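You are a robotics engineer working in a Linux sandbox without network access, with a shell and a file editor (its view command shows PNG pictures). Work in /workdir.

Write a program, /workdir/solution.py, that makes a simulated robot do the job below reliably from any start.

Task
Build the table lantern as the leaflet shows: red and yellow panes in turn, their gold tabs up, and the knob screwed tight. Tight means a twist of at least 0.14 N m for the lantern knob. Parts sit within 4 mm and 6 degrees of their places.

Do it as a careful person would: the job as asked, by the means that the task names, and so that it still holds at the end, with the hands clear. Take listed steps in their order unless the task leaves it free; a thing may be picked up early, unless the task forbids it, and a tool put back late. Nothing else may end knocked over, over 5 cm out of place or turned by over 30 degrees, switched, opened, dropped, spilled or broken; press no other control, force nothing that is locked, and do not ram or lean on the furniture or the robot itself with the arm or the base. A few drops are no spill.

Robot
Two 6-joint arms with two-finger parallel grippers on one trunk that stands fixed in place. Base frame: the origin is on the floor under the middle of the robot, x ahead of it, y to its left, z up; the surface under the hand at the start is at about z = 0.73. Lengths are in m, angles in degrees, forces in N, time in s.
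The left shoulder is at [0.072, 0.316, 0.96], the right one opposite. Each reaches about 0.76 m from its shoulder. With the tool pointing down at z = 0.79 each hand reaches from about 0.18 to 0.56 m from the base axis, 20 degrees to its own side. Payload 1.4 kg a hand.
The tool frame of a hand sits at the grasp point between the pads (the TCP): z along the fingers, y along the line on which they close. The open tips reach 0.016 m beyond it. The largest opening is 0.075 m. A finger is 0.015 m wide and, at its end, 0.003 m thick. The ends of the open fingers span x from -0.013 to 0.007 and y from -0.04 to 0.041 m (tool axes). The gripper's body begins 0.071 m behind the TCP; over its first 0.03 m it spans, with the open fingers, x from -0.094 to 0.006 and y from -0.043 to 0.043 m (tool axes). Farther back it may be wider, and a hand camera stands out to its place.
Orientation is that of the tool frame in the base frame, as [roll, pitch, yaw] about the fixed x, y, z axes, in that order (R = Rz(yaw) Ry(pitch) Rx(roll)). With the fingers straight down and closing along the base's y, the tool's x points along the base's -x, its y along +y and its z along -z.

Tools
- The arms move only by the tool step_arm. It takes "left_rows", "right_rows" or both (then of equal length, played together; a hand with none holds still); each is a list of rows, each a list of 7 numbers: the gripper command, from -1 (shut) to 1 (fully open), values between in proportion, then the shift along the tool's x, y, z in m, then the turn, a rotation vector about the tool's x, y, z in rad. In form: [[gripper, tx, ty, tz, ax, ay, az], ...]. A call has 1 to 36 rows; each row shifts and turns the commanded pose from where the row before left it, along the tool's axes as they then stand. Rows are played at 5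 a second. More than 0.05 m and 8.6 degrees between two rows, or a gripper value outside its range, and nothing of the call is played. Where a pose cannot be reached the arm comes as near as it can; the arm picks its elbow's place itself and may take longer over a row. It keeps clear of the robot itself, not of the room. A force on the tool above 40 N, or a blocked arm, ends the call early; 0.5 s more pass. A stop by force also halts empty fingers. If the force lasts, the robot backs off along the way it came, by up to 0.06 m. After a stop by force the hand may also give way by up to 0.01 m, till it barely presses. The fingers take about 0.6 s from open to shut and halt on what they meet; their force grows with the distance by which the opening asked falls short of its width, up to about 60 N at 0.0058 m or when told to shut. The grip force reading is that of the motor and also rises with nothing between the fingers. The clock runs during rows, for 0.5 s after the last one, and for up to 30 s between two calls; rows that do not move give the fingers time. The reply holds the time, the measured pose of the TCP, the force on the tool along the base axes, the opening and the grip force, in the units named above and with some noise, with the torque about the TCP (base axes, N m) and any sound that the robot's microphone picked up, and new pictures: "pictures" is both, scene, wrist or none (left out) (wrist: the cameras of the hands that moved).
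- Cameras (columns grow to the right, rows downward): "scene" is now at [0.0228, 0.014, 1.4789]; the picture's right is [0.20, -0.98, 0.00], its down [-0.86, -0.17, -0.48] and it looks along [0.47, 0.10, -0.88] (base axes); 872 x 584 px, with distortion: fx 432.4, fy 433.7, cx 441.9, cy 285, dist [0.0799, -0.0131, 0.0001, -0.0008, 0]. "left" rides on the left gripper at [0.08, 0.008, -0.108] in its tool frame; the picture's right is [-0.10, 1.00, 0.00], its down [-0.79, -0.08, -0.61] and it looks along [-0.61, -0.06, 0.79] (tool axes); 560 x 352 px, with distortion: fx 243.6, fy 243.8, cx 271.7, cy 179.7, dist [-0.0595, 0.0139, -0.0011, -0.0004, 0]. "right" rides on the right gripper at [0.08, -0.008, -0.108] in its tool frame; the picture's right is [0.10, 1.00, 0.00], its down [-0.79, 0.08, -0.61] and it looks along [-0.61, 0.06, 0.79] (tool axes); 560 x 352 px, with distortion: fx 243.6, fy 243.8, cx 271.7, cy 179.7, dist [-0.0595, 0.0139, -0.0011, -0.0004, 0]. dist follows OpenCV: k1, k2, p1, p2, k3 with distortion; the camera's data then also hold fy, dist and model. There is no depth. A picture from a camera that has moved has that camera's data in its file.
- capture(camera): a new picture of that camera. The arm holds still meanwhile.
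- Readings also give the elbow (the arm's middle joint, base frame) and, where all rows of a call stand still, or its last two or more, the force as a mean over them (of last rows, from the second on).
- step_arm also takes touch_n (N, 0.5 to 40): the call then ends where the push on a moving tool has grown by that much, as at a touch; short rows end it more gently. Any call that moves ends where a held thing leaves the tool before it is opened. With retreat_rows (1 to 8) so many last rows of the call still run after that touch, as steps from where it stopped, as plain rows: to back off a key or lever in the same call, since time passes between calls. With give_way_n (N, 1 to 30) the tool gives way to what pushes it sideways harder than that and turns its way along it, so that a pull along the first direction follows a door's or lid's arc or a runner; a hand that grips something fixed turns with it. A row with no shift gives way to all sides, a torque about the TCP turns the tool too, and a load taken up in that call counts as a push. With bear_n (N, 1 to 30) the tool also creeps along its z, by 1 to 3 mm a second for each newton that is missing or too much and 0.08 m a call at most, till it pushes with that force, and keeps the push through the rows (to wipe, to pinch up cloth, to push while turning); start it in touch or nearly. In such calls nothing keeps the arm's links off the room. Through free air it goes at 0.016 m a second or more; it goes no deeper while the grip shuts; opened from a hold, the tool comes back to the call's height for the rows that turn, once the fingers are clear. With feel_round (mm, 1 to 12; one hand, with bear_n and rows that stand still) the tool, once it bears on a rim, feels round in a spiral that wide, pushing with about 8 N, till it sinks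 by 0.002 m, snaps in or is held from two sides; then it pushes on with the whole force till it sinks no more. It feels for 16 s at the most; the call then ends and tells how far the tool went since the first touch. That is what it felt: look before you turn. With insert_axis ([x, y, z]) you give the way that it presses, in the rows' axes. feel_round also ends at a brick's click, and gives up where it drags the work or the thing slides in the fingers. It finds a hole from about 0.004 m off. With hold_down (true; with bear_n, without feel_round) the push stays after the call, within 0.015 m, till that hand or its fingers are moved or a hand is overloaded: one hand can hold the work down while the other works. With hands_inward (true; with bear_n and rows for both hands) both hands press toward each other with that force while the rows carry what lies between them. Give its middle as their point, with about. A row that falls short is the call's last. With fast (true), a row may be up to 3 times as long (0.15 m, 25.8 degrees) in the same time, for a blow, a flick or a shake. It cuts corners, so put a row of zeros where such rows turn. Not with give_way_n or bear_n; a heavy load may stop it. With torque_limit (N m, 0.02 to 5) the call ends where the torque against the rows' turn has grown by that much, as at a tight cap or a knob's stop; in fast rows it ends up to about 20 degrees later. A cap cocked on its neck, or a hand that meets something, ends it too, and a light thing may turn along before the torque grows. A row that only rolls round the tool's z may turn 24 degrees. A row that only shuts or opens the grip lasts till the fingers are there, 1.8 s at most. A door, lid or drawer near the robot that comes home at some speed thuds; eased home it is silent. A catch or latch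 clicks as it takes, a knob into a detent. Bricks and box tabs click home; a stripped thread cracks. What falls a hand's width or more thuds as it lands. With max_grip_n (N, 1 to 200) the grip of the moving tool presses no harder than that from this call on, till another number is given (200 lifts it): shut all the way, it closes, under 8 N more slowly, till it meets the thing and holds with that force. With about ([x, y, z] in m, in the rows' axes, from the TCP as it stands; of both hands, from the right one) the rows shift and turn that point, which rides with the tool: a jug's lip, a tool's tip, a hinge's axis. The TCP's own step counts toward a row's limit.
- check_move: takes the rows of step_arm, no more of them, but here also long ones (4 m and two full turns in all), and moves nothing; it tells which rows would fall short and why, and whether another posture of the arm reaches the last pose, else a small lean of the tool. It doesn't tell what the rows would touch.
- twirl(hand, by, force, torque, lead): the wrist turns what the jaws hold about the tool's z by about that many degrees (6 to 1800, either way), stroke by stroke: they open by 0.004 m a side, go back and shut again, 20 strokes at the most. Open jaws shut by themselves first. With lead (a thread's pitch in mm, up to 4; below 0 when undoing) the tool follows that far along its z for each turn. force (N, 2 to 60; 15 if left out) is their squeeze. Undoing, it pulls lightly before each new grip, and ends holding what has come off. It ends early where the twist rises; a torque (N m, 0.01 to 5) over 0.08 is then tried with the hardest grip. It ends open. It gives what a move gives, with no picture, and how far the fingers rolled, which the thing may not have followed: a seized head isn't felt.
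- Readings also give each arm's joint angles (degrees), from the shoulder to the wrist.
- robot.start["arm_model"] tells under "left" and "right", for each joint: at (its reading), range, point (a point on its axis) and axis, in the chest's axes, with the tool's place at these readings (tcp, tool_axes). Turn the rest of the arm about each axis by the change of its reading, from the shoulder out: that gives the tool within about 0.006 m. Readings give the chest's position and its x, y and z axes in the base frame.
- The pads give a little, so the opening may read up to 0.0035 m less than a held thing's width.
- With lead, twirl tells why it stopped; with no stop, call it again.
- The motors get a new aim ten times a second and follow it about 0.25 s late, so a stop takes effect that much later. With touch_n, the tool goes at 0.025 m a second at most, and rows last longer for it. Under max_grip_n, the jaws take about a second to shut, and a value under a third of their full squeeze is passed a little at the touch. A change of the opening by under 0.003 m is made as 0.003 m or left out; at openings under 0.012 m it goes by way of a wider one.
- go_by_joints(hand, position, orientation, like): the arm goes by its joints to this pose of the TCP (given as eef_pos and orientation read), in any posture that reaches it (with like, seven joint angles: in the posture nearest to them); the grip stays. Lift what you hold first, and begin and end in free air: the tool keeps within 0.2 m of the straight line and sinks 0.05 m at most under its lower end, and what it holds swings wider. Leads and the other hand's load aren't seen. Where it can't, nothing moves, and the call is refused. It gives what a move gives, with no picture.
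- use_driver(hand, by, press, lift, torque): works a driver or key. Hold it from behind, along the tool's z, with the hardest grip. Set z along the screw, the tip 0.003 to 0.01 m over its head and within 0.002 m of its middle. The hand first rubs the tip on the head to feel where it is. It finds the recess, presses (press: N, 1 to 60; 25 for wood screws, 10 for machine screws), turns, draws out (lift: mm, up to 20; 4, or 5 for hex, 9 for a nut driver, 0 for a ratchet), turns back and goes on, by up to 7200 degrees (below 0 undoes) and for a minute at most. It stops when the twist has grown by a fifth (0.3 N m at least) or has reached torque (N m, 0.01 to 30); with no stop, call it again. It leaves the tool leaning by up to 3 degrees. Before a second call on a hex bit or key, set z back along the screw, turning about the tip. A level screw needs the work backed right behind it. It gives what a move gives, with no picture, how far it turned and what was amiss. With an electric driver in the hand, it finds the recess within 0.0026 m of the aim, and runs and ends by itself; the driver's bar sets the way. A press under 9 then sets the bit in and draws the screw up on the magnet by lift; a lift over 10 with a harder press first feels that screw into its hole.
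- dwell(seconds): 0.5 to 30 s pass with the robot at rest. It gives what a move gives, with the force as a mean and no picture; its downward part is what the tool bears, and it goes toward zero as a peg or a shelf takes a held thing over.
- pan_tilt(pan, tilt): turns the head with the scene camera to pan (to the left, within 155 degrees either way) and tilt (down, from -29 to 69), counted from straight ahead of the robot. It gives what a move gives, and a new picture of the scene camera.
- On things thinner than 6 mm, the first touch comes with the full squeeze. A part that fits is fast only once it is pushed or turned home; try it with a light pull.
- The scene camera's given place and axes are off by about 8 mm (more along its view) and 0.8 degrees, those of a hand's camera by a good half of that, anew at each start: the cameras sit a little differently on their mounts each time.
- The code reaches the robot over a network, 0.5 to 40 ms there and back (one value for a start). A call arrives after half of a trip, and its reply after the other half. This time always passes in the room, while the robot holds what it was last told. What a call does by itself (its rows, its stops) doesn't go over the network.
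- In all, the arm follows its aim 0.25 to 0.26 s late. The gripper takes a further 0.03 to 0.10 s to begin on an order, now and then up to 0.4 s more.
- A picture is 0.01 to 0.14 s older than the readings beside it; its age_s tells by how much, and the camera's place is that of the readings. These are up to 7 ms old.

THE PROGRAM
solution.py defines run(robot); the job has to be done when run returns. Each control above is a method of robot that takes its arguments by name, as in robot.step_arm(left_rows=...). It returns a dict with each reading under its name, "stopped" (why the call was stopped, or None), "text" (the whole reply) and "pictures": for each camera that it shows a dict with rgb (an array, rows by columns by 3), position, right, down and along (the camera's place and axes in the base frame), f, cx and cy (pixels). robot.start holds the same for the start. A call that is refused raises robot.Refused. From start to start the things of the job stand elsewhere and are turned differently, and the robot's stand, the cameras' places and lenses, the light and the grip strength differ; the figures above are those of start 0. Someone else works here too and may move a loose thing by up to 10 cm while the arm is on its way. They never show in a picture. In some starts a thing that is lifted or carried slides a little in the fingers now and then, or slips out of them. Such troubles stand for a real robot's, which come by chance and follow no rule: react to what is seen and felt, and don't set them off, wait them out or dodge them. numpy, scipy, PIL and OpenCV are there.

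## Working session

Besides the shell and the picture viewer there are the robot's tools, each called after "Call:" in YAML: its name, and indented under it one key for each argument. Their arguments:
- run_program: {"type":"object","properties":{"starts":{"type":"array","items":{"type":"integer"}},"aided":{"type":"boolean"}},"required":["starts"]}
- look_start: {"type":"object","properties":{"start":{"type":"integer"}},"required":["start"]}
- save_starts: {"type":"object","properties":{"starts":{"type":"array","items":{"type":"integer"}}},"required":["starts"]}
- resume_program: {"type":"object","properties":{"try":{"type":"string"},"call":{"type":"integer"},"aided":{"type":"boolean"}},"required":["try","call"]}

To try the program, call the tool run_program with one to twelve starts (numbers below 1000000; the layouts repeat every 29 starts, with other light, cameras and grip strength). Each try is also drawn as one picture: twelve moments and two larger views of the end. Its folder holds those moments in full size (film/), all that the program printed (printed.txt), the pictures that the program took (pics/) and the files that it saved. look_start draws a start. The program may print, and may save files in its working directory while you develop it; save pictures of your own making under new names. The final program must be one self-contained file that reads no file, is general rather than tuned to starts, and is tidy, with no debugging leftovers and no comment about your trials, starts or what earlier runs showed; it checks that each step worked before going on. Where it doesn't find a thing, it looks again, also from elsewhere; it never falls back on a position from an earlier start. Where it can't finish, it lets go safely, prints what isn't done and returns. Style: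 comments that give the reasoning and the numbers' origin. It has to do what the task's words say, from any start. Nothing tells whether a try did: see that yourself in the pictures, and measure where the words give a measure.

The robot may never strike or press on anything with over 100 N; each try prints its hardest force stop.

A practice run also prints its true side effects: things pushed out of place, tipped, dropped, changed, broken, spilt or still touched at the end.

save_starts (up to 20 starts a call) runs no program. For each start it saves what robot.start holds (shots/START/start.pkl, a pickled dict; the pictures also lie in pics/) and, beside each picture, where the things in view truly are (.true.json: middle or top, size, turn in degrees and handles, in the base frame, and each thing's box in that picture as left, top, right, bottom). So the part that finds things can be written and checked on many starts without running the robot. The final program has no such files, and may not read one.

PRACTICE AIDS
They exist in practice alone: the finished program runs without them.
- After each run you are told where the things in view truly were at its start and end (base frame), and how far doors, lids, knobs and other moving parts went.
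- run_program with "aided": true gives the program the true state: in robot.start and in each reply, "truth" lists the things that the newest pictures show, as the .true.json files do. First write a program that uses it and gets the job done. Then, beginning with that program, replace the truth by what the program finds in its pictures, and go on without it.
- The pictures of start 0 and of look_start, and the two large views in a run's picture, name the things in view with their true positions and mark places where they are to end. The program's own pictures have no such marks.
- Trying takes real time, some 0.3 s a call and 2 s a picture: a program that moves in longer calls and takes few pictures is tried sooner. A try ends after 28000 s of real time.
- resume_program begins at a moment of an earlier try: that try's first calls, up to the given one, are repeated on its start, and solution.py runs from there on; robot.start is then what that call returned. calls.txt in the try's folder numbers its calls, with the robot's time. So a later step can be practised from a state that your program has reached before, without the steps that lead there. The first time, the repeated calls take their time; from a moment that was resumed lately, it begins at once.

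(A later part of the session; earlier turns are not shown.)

Call:
run_program:
  starts: [64,67,71,83,62,72,76,77]

```text
start 64: the program ran to its end; ended at 1120 s after 408 calls; force stops 0; side effects: none; picture: runs/033_start64/film.png
truly, at the start (base frame, m): lantern foot middle [0.354, 0.145, 0.75], turned -93.0 degrees; battery candle middle [0.341, -0.259, 0.777], turned -143.0 degrees; lantern post middle [0.188, 0.377, 0.82], turned 172.0 degrees; lantern post middle [0.242, 0.37, 0.82], turned 172.0 degrees; lantern post middle [0.297, 0.362, 0.82], turned 172.0 degrees; lantern post middle [0.18, 0.324, 0.82], turned 172.0 degrees; lantern post middle [0.235, 0.316, 0.82], turned 172.0 degrees; lantern post middle [0.289, 0.308, 0.82], turned 172.0 degrees; fish pane middle [0.196, 0.467, 0.82], turned -71.0 degrees; blossom pane middle [0.24, 0.483, 0.82], turned -71.0 degrees; fish pane middle [0.335, 0.516, 0.82], turned -71.0 degrees; blossom pane middle [0.29, 0.5, 0.82], turned -71.0 degrees; fish pane middle [0.382, 0.532, 0.82], turned -71.0 degrees; blossom pane middle [0.429, 0.548, 0.82], turned -71.0 degrees; crown frame middle [0.26, -0.11, 0.736], turned -170.0 degrees; lantern roof middle [0.618, -0.225, 0.779], turned 127.0 degrees
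truly, at the end (base frame, m): lantern foot middle [0.354, 0.145, 0.75], turned -93.0 degrees; battery candle middle [0.354, 0.145, 0.803], turned -25.0 degrees; lantern post middle [0.35, 0.061, 0.827], turned 103.0 degrees; lantern post middle [0.234, 0.363, 0.82], turned 169.0 degrees; lantern post middle [0.288, 0.355, 0.82], turned 168.0 degrees; lantern post middle [0.426, 0.099, 0.827], turned 132.0 degrees; lantern post middle [0.43, 0.184, 0.827], turned 74.0 degrees; lantern post middle [0.281, 0.302, 0.82], turned 172.0 degrees; fish pane middle [0.196, 0.467, 0.82], turned -71.0 degrees; blossom pane middle [0.24, 0.483, 0.82], turned -71.0 degrees; fish pane middle [0.335, 0.516, 0.82], turned -71.0 degrees; blossom pane middle [0.29, 0.5, 0.82], turned -71.0 degrees; fish pane middle [0.382, 0.532, 0.82], turned -71.0 degrees; blossom pane middle [0.429, 0.548, 0.82], turned -71.0 degrees; crown frame middle [0.26, -0.11, 0.736], turned -170.0 degrees; lantern roof middle [0.618, -0.225, 0.779], turned 127.0 degrees
Trouble: the knob is not where it was
Trouble: the stand is not where it was
Trouble: the stand is not where it was
Trouble: the post is not where it was
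Trouble: the post does not show from near
Trouble: the post is nowhere to be seen
Trouble: the post is nowhere to be seen
Trouble: the post is nowhere to be seen
Trouble: the post is nowhere to be seen
Giving up: a step failed five times
Not done: fit 3 x post, fit 1 x crown, fit 6 x pane, fit 1 x roof, fit 1 x knob, screw the knob tight

start 67: the program ran to its end; ended at 1241 s after 749 calls; force stops 0; side effects: none; picture: runs/033_start67/film.png
truly, at the start (base frame, m): lantern foot middle [0.406, 0.008, 0.75], turned 177.0 degrees; battery candle middle [0.595, 0.115, 0.777], turned -77.0 degrees; lantern post middle [0.335, 0.208, 0.82], turned 178.0 degrees; lantern post middle [0.39, 0.206, 0.82], turned 178.0 degrees; lantern post middle [0.445, 0.204, 0.82], turned 178.0 degrees; lantern post middle [0.333, 0.154, 0.82], turned 178.0 degrees; lantern post middle [0.388, 0.152, 0.82], turned 178.0 degrees; lantern post middle [0.443, 0.15, 0.82], turned 178.0 degrees; fish pane middle [0.476, 0.312, 0.82], turned -87.0 degrees; blossom pane middle [0.523, 0.314, 0.82], turned -87.0 degrees; fish pane middle [0.623, 0.318, 0.82], turned -87.0 degrees; blossom pane middle [0.576, 0.316, 0.82], turned -87.0 degrees; fish pane middle [0.673, 0.32, 0.82], turned -87.0 degrees; blossom pane middle [0.723, 0.323, 0.82], turned -87.0 degrees; crown frame middle [0.396, -0.248, 0.736], turned -77.0 degrees; lantern roof middle [0.58, -0.323, 0.779], turned -87.0 degrees
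truly, at the end (base frame, m): lantern foot middle [0.375, 0.013, 0.75], turned 165.0 degrees; lantern post middle [0.354, 0.095, 0.827], turned 165.0 degrees; lantern post middle [0.315, -0.047, 0.827], turned 133.0 degrees; lantern post middle [0.294, 0.035, 0.827], turned 152.0 degrees; fish pane middle [0.304, -0.005, 0.832], turned -76.0 degrees; blossom pane middle [0.324, 0.066, 0.832], turned -136.0 degrees; crown frame middle [0.375, 0.013, 0.891], turned -16.0 degrees; lantern roof middle [0.375, 0.013, 0.938], turned -17.0 degrees; lantern knob middle [0.375, 0.013, 0.993], turned -131.0 degrees
The lantern is built and its knob is tight.

start 71: the program ran to its end; ended at 1325 s after 780 calls; force stops 0; side effects: none; picture: runs/033_start71/film.png
truly, at the start (base frame, m): lantern foot middle [0.464, -0.053, 0.75], turned 167.0 degrees; battery candle middle [0.622, -0.254, 0.777], turned 70.0 degrees; lantern post middle [0.41, 0.172, 0.82], turned -164.0 degrees; lantern post middle [0.463, 0.186, 0.82], turned -164.0 degrees; lantern post middle [0.516, 0.201, 0.82], turned -164.0 degrees; lantern post middle [0.424, 0.12, 0.82], turned -164.0 degrees; lantern post middle [0.477, 0.134, 0.82], turned -164.0 degrees; lantern post middle [0.53, 0.149, 0.82], turned -164.0 degrees; fish pane middle [0.392, 0.299, 0.82], turned -75.0 degrees; blossom pane middle [0.437, 0.312, 0.82], turned -75.0 degrees; fish pane middle [0.534, 0.338, 0.82], turned -75.0 degrees; blossom pane middle [0.488, 0.326, 0.82], turned -75.0 degrees; fish pane middle [0.582, 0.351, 0.82], turned -75.0 degrees; blossom pane middle [0.63, 0.364, 0.82], turned -75.0 degrees; crown frame middle [0.406, -0.311, 0.736], turned -81.0 degrees; lantern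 roof middle [0.568, -0.478, 0.779], turned -111.0 degrees
truly, at the end (base frame, m): lantern foot middle [0.368, -0.008, 0.75], turned 143.0 degrees; lantern post middle [0.357, -0.093, 0.827], turned 175.0 degrees; lantern post middle [0.29, -0.041, 0.827], turned 170.0 degrees; lantern post middle [0.301, 0.043, 0.827], turned 161.0 degrees; fish pane middle [0.323, -0.067, 0.832], turned -38.0 degrees; fish pane middle [0.341, 0.06, 0.832], turned -158.0 degrees; blossom pane middle [0.295, 0.001, 0.832], turned -98.0 degrees; crown frame middle [0.368, -0.008, 0.891], turned 22.0 degrees; lantern roof middle [0.368, -0.008, 0.938], turned -39.0 degrees; lantern knob middle [0.368, -0.008, 0.993], turned -144.0 degrees
Trouble: the crown slipped out of the fingers
The lantern is built and its knob is tight.

start 83: the program ran to its end; ended at 1252 s after 732 calls; force stops 0; side effects: none; picture: runs/033_start83/film.png
truly, at the start (base frame, m): lantern foot middle [0.411, 0.068, 0.75], turned 175.0 degrees; battery candle middle [0.543, -0.188, 0.777], turned -137.0 degrees; lantern post middle [0.331, 0.315, 0.82], turned 166.0 degrees; lantern post middle [0.384, 0.302, 0.82], turned 166.0 degrees; lantern post middle [0.437, 0.288, 0.82], turned 166.0 degrees; lantern post middle [0.318, 0.263, 0.82], turned 166.0 degrees; lantern post middle [0.371, 0.249, 0.82], turned 166.0 degrees; lantern post middle [0.424, 0.236, 0.82], turned 166.0 degrees; fish pane middle [0.244, 0.402, 0.82], turned -82.0 degrees; blossom pane middle [0.291, 0.408, 0.82], turned -82.0 degrees; fish pane middle [0.39, 0.423, 0.82], turned -82.0 degrees; blossom pane middle [0.343, 0.416, 0.82], turned -82.0 degrees; fish pane middle [0.439,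 0.43, 0.82], turned -82.0 degrees; blossom pane middle [0.489, 0.437, 0.82], turned -82.0 degrees; crown frame middle [0.392, -0.188, 0.736], turned -75.0 degrees; lantern roof middle [0.376, -0.449, 0.779], turned 4.0 degrees
truly, at the end (base frame, m): lantern foot middle [0.411, 0.068, 0.75], turned 175.0 degrees; lantern post middle [0.362, -0.001, 0.827], turned 116.0 degrees; lantern post middle [0.326, 0.076, 0.827], turned 115.0 degrees; lantern post middle [0.375, 0.145, 0.827], turned 146.0 degrees; blossom pane middle [0.344, 0.038, 0.832], turned 114.0 degrees; fish pane middle [0.351, 0.111, 0.832], turned -126.0 degrees; crown frame middle [0.411, 0.068, 0.891], turned -65.0 degrees; lantern roof middle [0.411, 0.068, 0.938], turned 113.0 degrees; lantern knob middle [0.411, 0.068, 0.993], turned -141.0 degrees; pane rack middle [0.366, 0.419, 0.75], turned -82.0 degrees; post holder middle [0.377, 0.276, 0.746], turned -104.0 degrees
Trouble: the roof is not where it was
The lantern is built and its knob is tight.

start 62: the program ran to its end; ended at 1262 s after 740 calls; force stops 0; side effects: none; picture: runs/033_start62/film.png
truly, at the start (base frame, m): lantern foot middle [0.422, -0.053, 0.75], turned -103.0 degrees; battery candle middle [0.608, -0.144, 0.777], turned -145.0 degrees; lantern post middle [0.441, 0.175, 0.82], turned -180.0 degrees; lantern post middle [0.496, 0.175, 0.82], turned -180.0 degrees; lantern post middle [0.551, 0.175, 0.82], turned -180.0 degrees; lantern post middle [0.441, 0.121, 0.82], turned -180.0 degrees; lantern post middle [0.496, 0.121, 0.82], turned -180.0 degrees; lantern post middle [0.551, 0.121, 0.82], turned -180.0 degrees; fish pane middle [0.275, 0.291, 0.82], turned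 -75.0 degrees; blossom pane middle [0.321, 0.303, 0.82], turned -75.0 degrees; fish pane middle [0.418, 0.328, 0.82], turned -75.0 degrees; blossom pane middle [0.372, 0.317, 0.82], turned -75.0 degrees; fish pane middle [0.466, 0.341, 0.82], turned -75.0 degrees; blossom pane middle [0.514, 0.353, 0.82], turned -75.0 degrees; crown frame middle [0.359, -0.342, 0.736], turned -79.0 degrees; lantern roof middle [0.595, -0.422, 0.779], turned -63.0 degrees
truly, at the end (base frame, m): lantern foot middle [0.38, -0.018, 0.75], turned -80.0 degrees; lantern post middle [0.365, 0.066, 0.827], turned 160.0 degrees; lantern post middle [0.314, -0.073, 0.827], turned 146.0 degrees; lantern post middle [0.3, 0.011, 0.827], turned 145.0 degrees; fish pane middle [0.332, 0.038, 0.832], turned -141.0 degrees; blossom pane middle [0.307, -0.031, 0.832], turned -81.0 degrees; crown frame middle [0.38, -0.018, 0.891], turned -80.0 degrees; lantern roof middle [0.38, -0.018, 0.938], turned -22.0 degrees; lantern knob middle [0.38, -0.018, 0.993], turned -82.0 degrees; pane rack middle [0.395, 0.322, 0.75], turned -76.0 degrees
The lantern is built and its knob is tight.

start 72: the program ran to its end; ended at 1284 s after 776 calls; force stops 0; side effects: none; picture: runs/033_start72/film.png
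truly, at the start (base frame, m): lantern foot middle [0.366, -0.061, 0.75], turned -96.0 degrees; battery candle middle [0.553, -0.243, 0.777], turned -120.0 degrees; lantern post middle [0.325, 0.174, 0.82], turned -173.0 degrees; lantern post middle [0.379, 0.181, 0.82], turned -173.0 degrees; lantern post middle [0.434, 0.188, 0.82], turned -173.0 degrees; lantern post middle [0.332, 0.12, 0.82], turned -173.0 degrees; lantern post middle [0.386, 0.127, 0.82], turned -173.0 degrees; lantern post middle [0.441, 0.135, 0.82], turned -173.0 degrees; fish pane middle [0.355, 0.305, 0.82], turned -88.0 degrees; blossom pane middle [0.403, 0.307, 0.82], turned -88.0 degrees; fish pane middle [0.502, 0.312, 0.82], turned -88.0 degrees; blossom pane middle [0.455, 0.31, 0.82], turned -88.0 degrees; fish pane middle [0.552, 0.314, 0.82], turned -88.0 degrees; blossom pane middle [0.602, 0.316, 0.82], turned -88.0 degrees; crown frame middle [0.339, -0.329, 0.736], turned -64.0 degrees; lantern roof middle [0.631, -0.5, 0.779], turned 120.0 degrees
truly, at the end (base frame, m): lantern foot middle [0.342, -0.047, 0.75], turned -108.0 degrees; lantern post middle [0.316, -0.128, 0.827], turned 162.0 degrees; lantern post middle [0.258, -0.065, 0.827], turned 147.0 degrees; lantern post middle [0.285, 0.016, 0.827], turned 162.0 degrees; blossom pane middle [0.286, -0.095, 0.832], turned -49.0 degrees; fish pane middle [0.272, -0.024, 0.832], turned -109.0 degrees; crown frame middle [0.342, -0.047, 0.891], turned -48.0 degrees; lantern roof middle [0.342, -0.047, 0.938], turned -170.0 degrees; lantern knob middle [0.342, -0.047, 0.993], turned -71.0 degrees; pane rack middle [0.479, 0.311, 0.75], turned -88.0 degrees
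Trouble: the roof is not where it was
The lantern is built and its knob is tight.

start 76: the program ran to its end; ended at 1292 s after 769 calls; force stops 0; side effects: none; picture: runs/033_start76/film.png
truly, at the start (base frame, m): lantern foot middle [0.498, -0.007, 0.75], turned -74.0 degrees; battery candle middle [0.573, -0.193, 0.777], turned -31.0 degrees; lantern post middle [0.277, 0.241, 0.82], turned 175.0 degrees; lantern post middle [0.332, 0.236, 0.82], turned 175.0 degrees; lantern post middle [0.386, 0.231, 0.82], turned 175.0 degrees; lantern post middle [0.272, 0.187, 0.82], turned 175.0 degrees; lantern post middle [0.327, 0.182, 0.82], turned 175.0 degrees; lantern post middle [0.382, 0.178, 0.82], turned 175.0 degrees; fish pane middle [0.333, 0.407, 0.82], turned -103.0 degrees; blossom pane middle [0.379, 0.396, 0.82], turned -103.0 degrees; fish pane middle [0.476, 0.373, 0.82], turned -103.0 degrees; blossom pane middle [0.43, 0.384, 0.82], turned -103.0 degrees; fish pane middle [0.525, 0.361, 0.82], turned -103.0 degrees; blossom pane middle [0.573, 0.349, 0.82], turned -103.0 degrees; crown frame middle [0.396, -0.332, 0.736], turned -165.0 degrees; lantern roof middle [0.677, -0.387, 0.779], turned 8.0 degrees
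truly, at the end (base frame, m): lantern foot middle [0.411, 0.023, 0.75], turned -61.0 degrees; lantern post middle [0.367, -0.05, 0.827], turned 178.0 degrees; lantern post middle [0.326, 0.025, 0.827], turned 134.0 degrees; lantern post middle [0.37, 0.097, 0.827], turned 162.0 degrees; blossom pane middle [0.346, -0.013, 0.832], turned 118.0 degrees; fish pane middle [0.349, 0.062, 0.832], turned -122.0 degrees; crown frame middle [0.411, 0.023, 0.891], turned -122.0 degrees; lantern roof middle [0.411, 0.023, 0.938], turned 57.0 degrees; lantern knob middle [0.411, 0.023, 0.993], turned -140.0 degrees; pane rack middle [0.453, 0.378, 0.75], turned -103.0 degrees; post holder middle [0.329, 0.209, 0.746], turned -95.0 degrees
Trouble: the pane slipped out of the fingers
The lantern is built and its knob is tight.

start 77: the program ran to its end; ended at 1337 s after 761 calls; force stops 0; side effects: none; picture: runs/033_start77/film.png
truly, at the start (base frame, m): lantern foot middle [0.405, -0.03, 0.75], turned -90.0 degrees; battery candle middle [0.517, -0.188, 0.777], turned -98.0 degrees; lantern post middle [0.258, 0.204, 0.82], turned 168.0 degrees; lantern post middle [0.312, 0.193, 0.82], turned 168.0 degrees; lantern post middle [0.366, 0.182, 0.82], turned 168.0 degrees; lantern post middle [0.247, 0.151, 0.82], turned 168.0 degrees; lantern post middle [0.301, 0.14, 0.82], turned 168.0 degrees; lantern post middle [0.355, 0.129, 0.82], turned 168.0 degrees; fish pane middle [0.34, 0.393, 0.82], turned -107.0 degrees; blossom pane middle [0.385, 0.38, 0.82], turned -107.0 degrees; fish pane middle [0.481, 0.351, 0.82], turned -107.0 degrees; blossom pane middle [0.436, 0.365, 0.82], turned -107.0 degrees; fish pane middle [0.529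, 0.337, 0.82], turned -107.0 degrees; blossom pane middle [0.577, 0.322, 0.82], turned -107.0 degrees; crown frame middle [0.305, -0.282, 0.736], turned -78.0 degrees; lantern roof middle [0.663, -0.432, 0.779], turned -62.0 degrees
truly, at the end (base frame, m): lantern foot middle [0.347, -0.045, 0.75], turned -91.0 degrees; lantern post middle [0.349, 0.04, 0.827], turned 148.0 degrees; lantern post middle [0.273, -0.086, 0.827], turned 104.0 degrees; lantern post middle [0.274, -0.001, 0.827], turned 134.0 degrees; blossom pane middle [0.273, -0.043, 0.832], turned 88.0 degrees; fish pane middle [0.312, 0.02, 0.832], turned -152.0 degrees; crown frame middle [0.347, -0.045, 0.891], turned 29.0 degrees; lantern roof middle [0.347, -0.045, 0.938], turned -33.0 degrees; lantern knob middle [0.347, -0.045, 0.993], turned 133.0 degrees; pane rack middle [0.458, 0.358, 0.75], turned -107.0 degrees; guest cup middle [0.524, 0.664, 0.766], turned 141.0 degrees
Trouble: the foot is not where it was
Trouble: the knob slipped out of the fingers
The lantern is built and its knob is tight.
```

View /workdir/runs/033_start64/film.png

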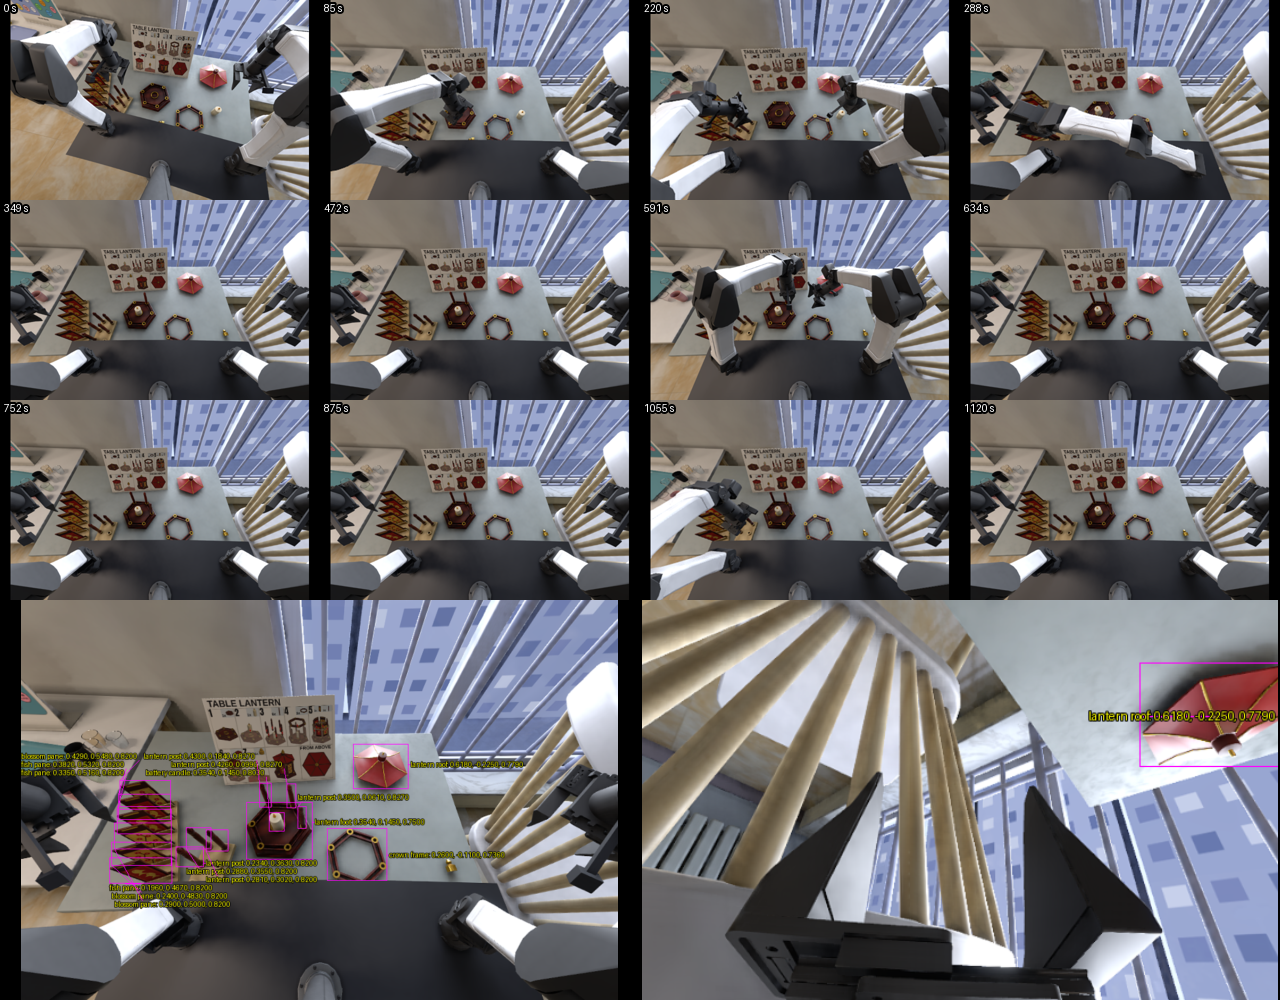

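```bash
cd /workdir && cat dev/lg.sh && ls runs/033_start64 && wc -l runs/033_start64/dev.txt && grep -n -i "trouble\|take_stock\|add_one\|free_knob\|shunt\|lose" runs/033_start64/dev.txt | head -60
```

```text
#!/bin/sh
# lg.sh RUN from to [pattern of 'see' lines to keep]
awk -v a=$2 -v b=$3 -v p="${4:-NOTHING}" '{n=substr($1,2)+0} n>=a && n<=b && ($3!="see" || $4 ~ p)' /workdir/runs/$1/dev.txt | sed -E 's/ +/ /g; s/\[ /[/g; s/ \]/]/g; s/-0\.([] ])/0\1/g; s/([0-9])\.([] ])/\1\2/g' | cut -c1-${W:-200}
calls.txt
cps.pkl
dev.txt
ev.pkl
film
film.png
log.pkl
obs.pkl
pics
printed.txt
solution.py
1605 runs/033_start64/dev.txt
107:[20 87s] > shunt knob .
131:[37 154s] TROUBLE in put_down the knob is not where it was
132:[37 154s] > take_stock knob
174:[42 170s] > shunt knob .
196:[55 201s] > add_one [candle]
255:[88 256s] > add_one [post0 post1 post2 post3 post4 post5]
322:[122 316s] > add_one [post0 post1 post2 post3 post4 post5]
346:[128 332s] TROUBLE in take the stand is not where it was
347:[128 332s] > take_stock stand
388:[133 346s] > add_one [post0 post1 post2 post3 post4 post5]
465:[166 400s] > add_one [post0 post1 post2 post3 post4 post5]
484:[170 411s] TROUBLE in take the stand is not where it was
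485:[170 411s] > take_stock stand
520:[175 423s] > add_one [post0 post1 post2 post3 post4 post5]
569:[185 455s] TROUBLE in take the post is not where it was
570:[185 455s] > take_stock post2
611:[190 466s] > add_one [post0 post1 post2 post3 post4 post5]
781:[244 606s] > add_one [post0 post1 post2 post3 post4 post5]
794:[248 615s] TROUBLE in add_one the post does not show from near
795:[248 615s] > take_stock post2
831:[253 631s] > add_one [post0 post1 post2 post3 post4 post5]
995:[286 733s] TROUBLE in add_one the post is nowhere to be seen
996:[286 733s] > take_stock None
1034:[292 752s] > add_one [post0 post1 post2 post3 post4 post5]
1198:[325 856s] TROUBLE in add_one the post is nowhere to be seen
1199:[325 856s] > take_stock None
1237:[331 874s] > add_one [post0 post1 post2 post3 post4 post5]
1401:[364 978s] TROUBLE in add_one the post is nowhere to be seen
1402:[364 978s] > take_stock None
1440:[370 996s] > add_one [post0 post1 post2 post3 post4 post5]
1599:[403 1101s] TROUBLE in add_one the post is nowhere to be seen
```

```bash
cd /workdir && cat src/h_eyes.py src/f_belief.py
```

```text
# ---------------------------------------------------------------- looking

class Trouble(Exception):
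    """A step did not go as planned; the caller looks again and retries or gives up."""

    def __init__(self, message, suspect=None):
        super().__init__(message)
        self.suspect = suspect      # a thing that, seen from near, was not where it was thought to be


class Part(Thing):
    """A thing on the table. It counts as lost until a picture has shown it."""

    def __init__(self, belief, name):
        self.kind = KINDS[name]
        super().__init__(belief, name, self.kind.shape)
        self.lost, self.fitted = True, 0        # fitted: the number of its seat on the lantern, from 1
        self.play = FIXED       # how loosely it lies or sits
        self.haunts = []        # (parent, pose) of seats that it may have dropped into
        self.mirages = []       # places where the head took it to be, and a hand did not find it
        self.tries = []         # (arm, hold) with which it was to be taken
        self.tints = []

    def astray(self):
        """Whether it is lost, or sits on something that is."""
        return self.lost or isinstance(self.parent, Part) and self.parent.astray()

    def root(self):
        """What carries it on the table, or itself."""
        return self.parent.root() if isinstance(self.parent, Part) else self

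    def middle(self):
        return apply(self.world(), self.shape.corners.mean(axis=0))

    def rests(self):
        """Its ways to lie on the table, turned in steps of some 6 mm at its ends, nearest to how it lay."""
        poses = []
        for rest in self.kind.rests:
            upright = tilt_of(rest) < 1 * DEG
            period = self.kind.period * DEG if upright else 2 * np.pi
            radius = np.linalg.norm(apply(rest, self.shape.corners)[:, :2], axis=1).max()
            count = int(period * np.clip(radius, 0.025, 0.14) / (8 * MM)) + 1
            poses += [pose(turn=(upright * yaw_of(self.world()) + period * ((k + 0.5) / count - 0.5)) * Z) @ rest
                      for k in range(count)]
        return poses

    def adrift(self, T, shift, turn):
        """Covariance of its pose T when it may be shifted (mm) and turned (degrees) flat on the table."""
        spins_unseen = self.kind.period == 0 and tilt_of(T) < 45 * DEG
        return doubt([shift, shift, 0.15], [0.05, 0.05, 0 if spins_unseen else turn], inv(T) @ flat(T))

    def lay(self, T, shift, turn):
        """Notes that it lies on the table at T, give or take so many mm and degrees."""
        self.play = self.adrift(T, 1, 1)
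        self.put(None, T, self.adrift(T, shift, turn), self.adrift(T, 4, 10 if self.name == 'knob' else 3))

    def lose(self):
        """Notes that its place is unknown; the last one is kept, to begin the search there."""
        if self.parent and not isinstance(self.parent, Arm):
            self.haunts = self.haunts + [(self.parent, self.T)]
        self.put(None, self.world(), FIXED)
        self.lost = True

    def seat(self, parent, T):
        """Notes that it sits in a seat of the parent. A part that hangs on a rim shows as a slip."""
        shift, turn = ([1, .5, .3], [1.3, .3, .5]) if parent.name == 'rack' else self.kind.joint.play
        self.play = doubt(shift, turn)
        self.put(parent, T, self.play, doubt([2, 2, 5], [2.5, 2.5, 2 * (self.kind.period > 0)]))


class Eyes:
    """What stands where, as the three cameras tell it."""

    TRUNK, GROUND = trunk_shape(), ground_shape()
    HEAD_DOUBT = doubt([5, 5, 12], 0.7)
    ENOUGH = 50             # pixels of outline; less could be matched by chance

    def __init__(self, robot):
        self.robot = robot
        self.belief = Belief()
        self.arms = self.left, self.right = [Arm(self.belief, robot.start, side) for side in ('left', 'right')]
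        self.head = Thing(self.belief, 'scene', T=View(robot.start['pictures']['scene']).read, cover=self.HEAD_DOUBT)
        self.table = pose([0.55, 0, TABLE])     # the middle of its top
        # The large things come first: once found, they explain the pixels in which small ones might be fancied.
        names = ['foot', 'roof', 'crown', 'rack', 'stand', 'leaflet'] + 6 * ['pane'] + 6 * ['post'] + ['candle', 'knob']
        self.things = [Part(self.belief, name) for name in names]
        self.foot, self.roof, self.crown, self.rack, self.stand, self.leaflet = self.things[:6]
        self.panes, self.posts = self.things[6:12], self.things[12:18]
        self.candle, self.knob = self.things[18:]
        for part, holder, seat in zip(self.panes + self.posts, 6 * [self.rack] + 6 * [self.stand], BAYS + COLLARS):
            part.seat(holder, seat)
            part.slip = FIXED

    def other(self, arm):
        return self.arms[arm is self.left]

    def trunk(self):
        """The trunk's pose: it is off its nominal place by as much as the arms' bases are."""
        return pose(np.mean([arm.base.T[:3, 3] - arm.linkage.base for arm in self.arms], axis=0))

    def held(self, arm):
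        return next((thing for thing in self.things if thing.parent is arm), None)

    def known(self):
        """The things whose places are known."""
        return [thing for thing in self.things if not thing.astray()]

    def family(self, thing):
        """A thing and all that sits on it."""
        return [thing] + [each for child in self.things if child.parent is thing for each in self.family(child)]

    @staticmethod
    def skins(things):
        """Points all over these things, in the room."""
        return np.vstack([np.zeros((1, 3))] + [apply(thing.world(), thing.shape.skin) for thing in things])

    def hiders(self, camera, skip):
        """All that may stand between a camera and the things in `skip`, in the camera's frame."""
        back = inv(camera.world())
        hiders = [(thing.shape, back @ thing.world(), 0) for thing in self.known() if thing not in skip]
        for arm in self.arms:
            own = camera.parent is arm
            hiders += [(shape, back @ T, 0.7 * MM if own else 4 * MM) for shape, T in arm.bodies()[:1 if own else None]]
        return hiders + [(self.TRUNK, back @ self.trunk(), 0)] * (camera is self.head)

    def forecast(self, camera, thing):
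        """A thing's pose in a camera's frame, and how that pose depends on the filter's errors."""
        T = thing.world()
        return inv(camera.world()) @ T, adjoint(inv(T)) @ (thing.jacobian() - camera.jacobian())

    @staticmethod
    def joined(things):
        """The things as one shape, in the frame of the first."""
        return Group([(thing.shape, inv(things[0].world()) @ thing.world()) for thing in things])

    def match(self, view, camera, things, share, noise=FIXED, guess=FIXED):
        """Fits things as one in a picture, and learns from it if that share of their outline shows.

        noise is added to the fit's own. guess is added to the doubt of a pose that was itself read off the picture.
        """
        T, jacobian = self.forecast(camera, things[0])
        fit = Fit(view, self.joined(things), T, jacobian @ self.belief.cover @ jacobian.T, self.hiders(camera, things))
        if fit.length >= self.ENOUGH and fit.share >= share:
            step, own_noise = fit.reading()
            self.belief.loosen(things[0].block, guess)
            self.belief.learn(jacobian, step, own_noise + noise)
        return fit

    def locate(self, views, thing):
        """Matches a thing in (camera, picture) pairs. True: found; False: not there; None: the pictures do not tell."""
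        def attempt():
            fits = [self.match(view, camera, [thing], thing.kind.share) for camera, view in views]
            fits = [fit for fit in fits if fit.length >= self.ENOUGH]
            matched = sum(fit.share * fit.length for fit in fits)
            return matched / sum(fit.length for fit in fits) if fits else np.nan, matched

        before = self.belief.save()
        share, matched = attempt()
        if share < 0.8 and thing.slip.any():
            # It may have slipped. A looser fit always gains a little, so it must gain clearly, and not by hiding.
            after = self.belief.save()
            self.belief.restore(before)
            self.belief.loosen(thing.block, thing.slip)
            looser, more = attempt()
            if looser > max(share + 0.07, thing.kind.share + 0.03) and more > 1.05 * matched:
                share = looser
            else:
                self.belief.restore(after)
        if share >= thing.kind.share:
            for camera, view in views if thing in self.panes else []:
                self.see_colour(view, camera, thing)
            return True
        return False if share < thing.kind.share - 0.12 else None

    def see_colour(self, view, camera, pane):
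        """Notes green over red in a pane's ground colour, where neither its frame nor a neighbour blurs into it."""
        T = inv(camera.world()) @ pane.world()
        if 4.3 * MM * abs(unit(T[:3, 3]) @ T[:3, 1]) * view.focal[0] / np.linalg.norm(T[:3, 3]) > 0.6:
            hiders = [(shape, place, margin + 2 * MM) for shape, place, margin in self.hiders(camera, [pane])]
            points, _ = visible_edges(view, self.GROUND, T, hiders)
            red, green, _ = view.smooth[view.index(view.project(apply(T, points)))].T
            pane.tints = pane.tints + list(green / (red + 0.01))

    def picture(self, camera):
        view = View(self.robot.capture(camera=camera.name)['pictures'][camera.name])
        arm = camera.parent
        if arm:
            arm.moved([arm.linkage.joints(view.read @ inv(arm.mount))])
            self.orient(view, camera)
        return view

    def orient(self, view, camera):
        """A hand camera that may be far off is first set right by all things at once, which cannot be mistaken."""
        things = [thing for thing in self.known() if thing.parent not in self.arms]
        if things and (camera.jacobian() @ self.belief.cover @ camera.jacobian().T)[3:, 3:].trace() > (1.2 * DEG) ** 2:
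            self.match(view, camera, things, 0.3, doubt(2.5, 0.5))

    def look(self, cameras, things):
        """Takes pictures and locates the things in them, in this order."""
        views = [(camera, self.picture(camera)) for camera in cameras]
        return {thing: self.locate(views, thing) if thing in self.known() else None for thing in things}

    def see_fingers(self, arm, view):
        """The fingers' outline in the hand's picture tells where the camera sits on its mount."""
        jacobian = np.zeros((6, Belief.SIZE))
        jacobian[:, arm.camera.block] = -adjoint(arm.camera.T)
        fit = Fit(view, jaw_shape(round(arm.gap / MM)), inv(arm.camera.T), jacobian @ self.belief.cover @ jacobian.T, [])
        if fit.share > 0.45:
            self.belief.learn(jacobian, *fit.reading())

    # ------------------------------------------------------------ finding things anew

    def find_table(self):
        """Turns the head to the table and returns its picture. The window's rails look like the far edge, so several distances are tried."""
        view = View(self.robot.pan_tilt(pan=0, tilt=58)['pictures']['scene'])
        self.head.put(None, view.read, self.HEAD_DOUBT)
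        fits = [Fit(view, table_shape(), inv(view.read) @ pose([x, 0, TABLE]), doubt([20, 80, 12], [0.7, 0.7, 2]), self.hiders(self.head, []))
                for x in np.arange(0.42, 0.7, 0.05)]
        best = max(fits, key=lambda fit: fit.share)
        if best.share < 0.4:
            raise Trouble('the table does not show')
        self.table = flat(view.read @ best.pose())
        return view

    def grid(self, step, margin):
        """Places on the table, at least `margin` from its edges."""
        x, y = (np.arange(margin - size / 2, size / 2 - margin, step) for size in TABLE_SIZE)
        return apply(self.table, np.stack(np.broadcast_arrays(x[:, None], y, 0), axis=-1).reshape(-1, 3))

    def find(self, view, camera, thing):
        """Seeks a thing, with all that sits on it, in the seats it has been near and all over the table."""
        family, before, options = self.family(thing), self.belief.save(), []
        shape = self.joined(family)
        search = Search(view, camera.world(), self.table, self.grid(7 * MM, 0), self.hiders(camera, family))
        others = self.skins([each for each in self.known() if each not in family])
        poses = search.poses(shape, thing.rests())
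        if not thing.lost and tilt_of(thing.T) > 45 * DEG:
            poses += [thing.T, pose(thing.middle(), np.pi * Z) @ pose(-thing.middle()) @ thing.T]       # as it was, and end for end
        for parent, T in thing.haunts + [(None, T) for T in poses]:
            if parent:
                thing.seat(parent, T)
                self.belief.loosen(thing.block, thing.slip)
            else:
                thing.lay(T, 5, 10 if thing is self.knob else 4)
            fit = self.match(view, camera, family, thing.kind.share, guess=FIXED if parent else thing.adrift(T, 60, 30))
            filled = 1 if parent else search.fills(apply(fit.pose(), shape.skin))
            apart = parent or thing.shape.distance(apply(inv(thing.world()), others)).min() > -5 * MM
            if camera is self.head and any(np.linalg.norm(thing.middle() - place) < 10 * MM for place in thing.mirages):
                apart = False
            # The shorter an outline, the more of it may be matched by chance.
            if fit.length >= self.ENOUGH and fit.share >= thing.kind.share + 1.3 / np.sqrt(fit.length) and filled > 0.65 and apart:
                options.append((fit.share * filled ** 2 * fit.length ** 0.3, self.belief.save()))
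            self.belief.restore(before)
        if options:
            self.belief.restore(max(options, key=lambda option: option[0])[1])
        return bool(options)

    def survey(self, view, camera):
        """Seeks the lost things in a picture and checks the loose ones; returns those that miss from their places on the table."""
        missing = []
        for thing in self.things:
            if thing.lost:
                self.find(view, camera, thing)
            elif not (thing.fitted or thing.parent in self.arms or thing.astray()):
                if self.locate([(camera, view)], thing) is False and not thing.parent:
                    missing.append(thing)
        return missing


# ---------------------------------------------------------------- what is known, and how well

FIXED = np.zeros((6, 6))


class Belief:
    """One Kalman filter over the errors of all things, cameras and arms.

    The readings are off by up to 6 degrees and the fits are about a millimetre wide, so every
    picture serves both to place the things in it and to calibrate the arm that took it.
    """

    SIZE = 220

    def __init__(self):
        self.cover = np.zeros((self.SIZE, self.SIZE))
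        self.members = []

    def enrol(self, member, cover):
        start = self.members[-1].block.stop if self.members else 0
        member.block = slice(start, start + len(cover))
        self.members.append(member)
        self.loosen(member.block, cover)

    def save(self):
        return self.cover.copy(), [dict(vars(member)) for member in self.members]

    def restore(self, saved):
        self.cover = saved[0].copy()
        for member, values in zip(self.members, saved[1]):
            vars(member).update(values)

    def loosen(self, block, cover):
        self.cover[block, block] += cover

    def recast(self, block, jacobian):
        """Makes a block's errors a linear function of all present errors."""
        self.cover[block] = jacobian @ self.cover
        self.cover[:, block] = self.cover @ jacobian.T

    def learn(self, jacobian, surprise, noise):
        shared = self.cover @ jacobian.T
        gain = np.linalg.solve(jacobian @ shared + noise, shared.T).T
        self.cover -= gain @ shared.T
        self.cover = (self.cover + self.cover.T) / 2
        for member in self.members:
            member.correct(gain[member.block] @ surprise)


class Thing:
    """A part, a holder or a camera, posed in its parent: the room (None), another thing or an arm."""

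    def __init__(self, belief, name, shape=None, parent=None, T=EYE, cover=FIXED):
        self.belief, self.name, self.shape, self.parent, self.T = belief, name, shape, parent, T
        self.slip = FIXED       # how it may be found shifted without warning
        self.lost = False
        belief.enrol(self, cover)

    def put(self, parent, T, cover, slip=FIXED):
        """Gives it a new pose that owes nothing to the old one."""
        self.parent, self.T, self.slip, self.lost = parent, T, slip, False
        self.belief.recast(self.block, np.zeros((6, Belief.SIZE)))
        self.belief.loosen(self.block, cover)

    def pass_to(self, parent, cover, slip):
        """Gives it a new parent where it stands; cover is what the change may do to its pose."""
        T = self.world()
        self.belief.recast(self.block, adjoint(inv(T)) @ (self.jacobian() - parent.jacobian()))
        self.belief.loosen(self.block, cover)
        self.parent, self.T, self.slip = parent, inv(parent.world()) @ T, slip

    def world(self):
        return self.parent.world() @ self.T if self.parent else self.T

    def jacobian(self):
        """Its motion in the room's axes for each error in the filter."""
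        J = self.parent.jacobian() if self.parent else np.zeros((6, Belief.SIZE))
        J[:, self.block] = adjoint(self.world())
        return J

    def correct(self, step):
        self.T = nudge(self.T, step)


def edge_slopes(view, T, points, normals):
    """How far each edge point moves across its edge, in pixels, for each small step of the pose."""
    seen = apply(T, points)
    pixels = view.project(seen)
    slope = np.stack([((view.project(seen + 1e-5 * axis) - pixels) * normals).sum(axis=1) for axis in T[:3, :3].T], axis=1) / 1e-5
    return np.c_[slope, np.cross(points, slope)]


class Fit:
    """The pose of a shape in a picture, found near a forecast T whose covariance is `cover`."""

    def __init__(self, view, shape, T, cover, hiders):
        self.view, self.forecast = view, T
        self.cover = cover + doubt(0.05, 0.02)
        self.step, self.information = np.zeros(6), np.zeros((6, 6))
        self.share = self.length = 0.0
        points, tangents = visible_edges(view, shape, T, hiders)
        if len(points) < 15:
            return
        _, normals, lengths = edge_pixels(view, T, points, tangents)
        slopes = edge_slopes(view, T, points, normals)
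        blur = np.percentile(np.sqrt(((slopes @ self.cover) * slopes).sum(axis=1)), 90)
        if blur > 1.2:
            self.search(points, normals, lengths, blur)
            points, tangents = visible_edges(view, shape, self.pose(), hiders)
        if len(points) >= 15:
            self.refine(points, tangents)

    def pose(self):
        return nudge(self.forecast, self.step)

    def search(self, points, normals, lengths, blur):
        """Breeds random poses toward the best overlap with ever sharper edge maps."""
        random = np.random.default_rng(0)
        chosen = np.argsort(random.random(len(points)) / np.minimum(lengths, 2.5))[:240]
        points, normals = points[chosen], normals[chosen]
        root = np.linalg.cholesky(self.cover)
        draws = random.normal(size=(int(min(400 * blur, 5000)), 6))
        draws[0] = 0
        for reach, kept in [(9, 100), (9, 60), (5, 40), (5, 30), (3, 30), (3, 20), (1, 20), (1, 10)]:
            if reach > 1.5 * blur + 1.5:
                continue
            steps = draws @ root.T
            turned = points @ Rotation.from_rotvec(steps[:, 3:]).as_matrix().transpose(0, 2, 1)
            pixels = self.view.project(apply(self.forecast, turned + steps[:, None, :3]).astype(np.float32))
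            score = self.view.edge_score(pixels, normals[None], reach).mean(axis=1) - 0.003 * (draws ** 2).sum(axis=1)
            best = draws[np.argsort(-score)[:kept]]
            a, b, c = best[random.integers(kept, size=(3, 500))]
            draws = np.vstack([best, a + 0.6 * (b - c)])
        self.step = root @ draws[0]

    def refine(self, points, tangents):
        """Draws each edge point to the nearest edge in the picture, by robust least squares.

        Blur and gloss shift all edges toward the dark by up to half a pixel. That shift is fitted
        too, for on a slender part it would pass for several millimetres of distance.
        """
        prior, bias = np.linalg.inv(self.cover), 0.0
        for reach in (3, 2.5, 2, 2, 1.5, 1.5):
            T = self.pose()
            pixels, normals, lengths = edge_pixels(self.view, T, points, tangents)
            distance, strength, lighter = self.view.nearest_edges(pixels, normals, reach)
            slopes = edge_slopes(self.view, T, points, normals)
            lengths = np.minimum(lengths, 2.5)
            # Neighbouring points err alike, so each 2.5 pixels of edge count with an error of 1 pixel.
            miss = distance - bias * lighter
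            weight = strength * lengths / 2.5 / (1 + (4 * miss / reach) ** 2)
            to_bias = weight * lighter / (weight @ lighter ** 2 + 1 / 0.4 ** 2)
            weighted = slopes.T * weight - np.outer(slopes.T @ (weight * lighter), to_bias)
            self.information = weighted @ slopes
            change = np.linalg.solve(self.information + prior, weighted @ distance - prior @ self.step)
            self.step, bias = self.step + change, to_bias @ (distance - slopes @ change)
        self.bias = bias
        self.seen = points[strength > 0.2]
        self.length = lengths.sum()
        self.share = lengths[(np.abs(miss) < 0.7) & (strength > 0.2)].sum() / self.length

    def reading(self):
        """What the picture alone says: the step from the forecast, and its covariance."""
        faint = 1e-4 * np.linalg.inv(self.cover)
        noise = np.linalg.inv(self.information + faint)
        step = self.step + noise @ np.linalg.solve(self.cover, self.step)
        # Shading and small errors of the shapes leave an outline off by 0.3 mm and 0.3 pixels, however
        # long it is. That tells most on the distance and the tilt, which are judged by its size.
        middle = self.seen.mean(axis=0)
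        sight = middle - inv(self.pose())[:3, 3]
        size = np.linalg.norm(np.cross(self.seen - middle, unit(sight)), axis=1).mean()
        error = np.hypot(0.3 * MM, 0.3 * np.linalg.norm(sight) / self.view.focal[0])
        depth = np.r_[sight * error / size, 0, 0, 0]
        return step, noise + np.outer(depth, depth) + doubt(0.3, 0.6 * error / size / DEG, pose(middle))
```

```bash
cd /workdir && W=210 dev/lg.sh 033_start64 88 135 'post|stand'
```

```text
[88 256s] see stand True r#87 0.67/782 s#88 0.67/212 r#87 0.67/780 s#88 0.68/211 d [0 0 0 0 0 0] 
[88 256s] < insert None rel [-0.2 0.4 -0.3 -0.1 0 0]
[88 256s] CHECKPOINT 88 cpu 84
[88 256s] > add_one [post0 post1 post2 post3 post4 post5]
[89 256s] see stand True s#89 0.68/213 s#89 0.74/211 d [0 0 0 0 0 0] 
[89 256s] see post0 None s#89 0.78/47 d [0 0 0 0 0 0] 
[89 256s] see post1 True s#89 0.78/68 d [0 0 0 0 0 0] 
[89 256s] see post2 None s#89 0.95/32 d [0 0 0 0 0 0] 
[89 256s] > watch left [428.8 103.9 794.5] 0.4363 -2.401 [] []
[89 256s] < watch False q [14 -28 140 53 38 70] d 0.41
[89 256s] > park left
[90 270s] > take post0 plan(right w10)
[93 277s] see post0 True r#93 0.62/112 d [0 0 -0.1 0.1 0 0] 
[94 279s] line to [181.5 321.7 918.5] miss [1 0.1 2.5 0 0.1 -0.1] F [3 16 1] w 0.0 gap 25.0
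[95 279s] see stand True r#95 0.84/138 d [0 0 0 0 0 0] 
[95 279s] see post0 True r#95 0.77/180 d [0.1 0 0 0 0 0] 
[96 281s] line to [181.5 321.7 893.6] miss [0.4 -1.4 0.8 -0.4 0 0] F [-1 -7 0] w 0.0 gap 25.0
[97 282s] settle [-0.4 1.4 -0.7] -> [0.4 0.5 0.3] max 0.5 in 1
[99 284s] shut 60 gap 8.6
[100 288s] line to [181.5 322.5 966.3] miss [-0.2 0.5 -0.3 0.4 -0.1 0] F [-2 -7 -2] w 0.3 gap 8.6
[101 294s] > watch left [428.8 103.9 794.5] 0.4363 -2.401 [] []
[102 299s] < watch True q [-2 -15 132 34 34 51] d 0.34
[102 299s] > insert post0 foot [42.5 -73.6 26.5] yaw -75.0 tilt 0.0
[105 299s] see stand True r#104 0.70/234 s#105 0.67/287 r#104 0.71/231 s#105 0.64/286 d [0 0 0 0 0 0] 
[105 299s] see post0 True l#103 0.87/149 r#104 0.63/186 s#105 0.87/31 l#103 0.91/151 r#104 0.63/186 s#105 0.90/30 d [-0.1 -0.4 0.2 -0.1 -0.1 0] 
[106 303s] line to [425.9 101 920.1] miss [0.4 0.2 0.1 0.1 0 -0.1] F [1 1 2] w 0.3 gap 8.6
[109 303s] see stand True r#108 0.57/245 s#109 0.69/285 r#108 0.65/240 s#109 0.68/285 d [0 0 0 0 0 0] 
[109 303s] see post0 True l#107 0.91/149 r#108 0.70/186 s#109 0.92/26 l#107 0.89/153 r#108 0.70/186 s#109 0.92/26 d [0.2 0.1 0.1 0.1 -0.1 0] 
[110 306s] settle [-1.4 -0.5 -1.4] -> [-0.2 -0.1 -0.9] max 0.2 in 1
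[110 306s] > sink post0 foot [42.5 -73.6 26.5] yaw -75.0 tilt 0.0
[112 309s] line to [425.8 100.9 906.3] miss [0.4 -0.3 1 0 0 0] F [0 0 2] w 0.3 gap 8.6
[113 310s] line to [425.8 100.9 901.3] miss [0.6 0.2 1.5 -0.1 0.1 0] F [1 0 2] w 0.3 gap 8.6
[113 310s] < sink True rel [0.2 0.1 0.5 -0.2 0 0]
[116 310s] see stand True r#115 0.63/270 s#116 0.70/285 r#115 0.65/265 s#116 0.68/287 d [0 0 0 0 0 0] 
[116 310s] see post0 True l#114 0.92/124 r#115 0.75/186 s#116 0.95/20 d [-0.1 0.1 0 0 0.1 0] 
[116 310s] > let_go right
[119 316s] line to [426.6 100.6 933] miss [-0.7 -0.5 -0.2 0 -0.1 0.1] F [0 -1 -3] w 0.0 gap 24.6
[122 316s] see stand True r#121 0.60/232 s#122 0.65/285 r#121 0.70/228 s#122 0.65/287 d [0 0 0 0 0 0] 
[122 316s] see post0 True l#120 0.85/151 r#121 0.71/171 s#122 1.00/26 l#120 0.84/147 r#121 0.72/169 s#122 1.00/26 d [-0.1 -0.1 -0.1 0.4 -0.1 0] 
[122 316s] < insert None rel [0 -0.1 -0.1 0.3 0.2 0]
[122 316s] CHECKPOINT 122 cpu 101
[122 316s] > add_one [post0 post1 post2 post3 post4 post5]
[123 316s] see stand True s#123 0.66/285 s#123 0.65/286 d [0 0 0 0 0 0] 
[123 316s] see post1 True s#123 0.76/68 d [0 0 0 0 0 0] 
[123 316s] see post2 True s#123 0.79/82 d [0 0 0 0 0 0] 
[123 316s] see post3 True s#123 0.84/87 d [0 0 0 0 0 0] 
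[123 316s] see post4 True s#123 0.78/79 d [0 0 0 0 0 0] 
[123 316s] see post5 True s#123 0.81/84 d [0 0 0 0 0 0] 
[123 316s] > watch right [432.8 188.8 794.3] 0.4363 -2.401 [] []
[125 327s] < watch True q [27 43 69 48 -51 -71] d 0.32
[125 327s] > take post1 plan(left w10)
[128 332s] see stand False l#128 0.32/621 l#128 0.30/599 d [0 0 0 0 0 0] 
[128 332s] see post1 True l#128 0.71/127 d [0 0 0 -0.1 0 0] 
[128 332s] TROUBLE in take the stand is not where it was
[128 332s] > take_stock stand
[128 332s] > withdraw
[130 335s] > park right
[131 342s] > park left
[133 346s] see stand True s#133 0.69/287 s#133 0.67/283 d [0 0 0 0 0 0] 
[133 346s] see post1 True s#133 0.78/68 d [0 0 0 0 0 0] 
[133 346s] see post2 True s#133 0.74/82 d [0 0 0 0 0 0] 
[133 346s] see post3 True s#133 0.78/87 d [0 0 0 0 0 0] 
[133 346s] see post4 True s#133 0.78/79 d [0 0 0 0 0 0] 
[133 346s] see post5 True s#133 0.80/84 d [0 0 0 0 0 0] 
[133 346s] > find . scene stand
[133 346s] < find True [272.7 370.8 730] yaw -99.0 tilt 0.0
[133 346s] see post1 None s#133 0.29/89 d [0 0 0 0 0 0] 
[133 346s] see post2 True s#133 0.75/88 d [-0.1 0 0 0 0 0] 
[133 346s] see post3 True s#133 0.77/82 d [0 -0.1 0 0 0 0] 
[133 346s] see post4 True s#133 0.75/82 d [-0.1 0 0 0 0 -0.1] 
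[133 346s] see post5 True s#133 0.82/78 d [0.2 0 -0.1 0 0.1 0.1] 
[133 346s] > add_one [post0 post1 post2 post3 post4 post5]
[134 346s] see stand None s#134 0.38/497 s#134 0.38/488 d [0 0 0 0 0 0] 
[134 346s] see post1 False s#134 0.23/89 d [0 0 0 0 0 0] 
[134 346s] see post2 True s#134 0.71/88 d [0 0 0 0 0 0] 
[134 346s] see post3 True s#134 0.78/82 d [0 0 0 0 0 0] 
[134 346s] see post4 True s#134 0.77/82 d [0 0 0 0 0 0] 
[134 346s] see post5 True s#134 0.87/78 d [0.1 0 0 0 0 0] 
[134 346s] > watch right [433 188.8 794.3] 0.4363 2.835 [] []
[135 359s] < watch True q [51 18 119 -13 -8 -5] d 0.27
[135 359s] > take post4 plan(left w16)
```

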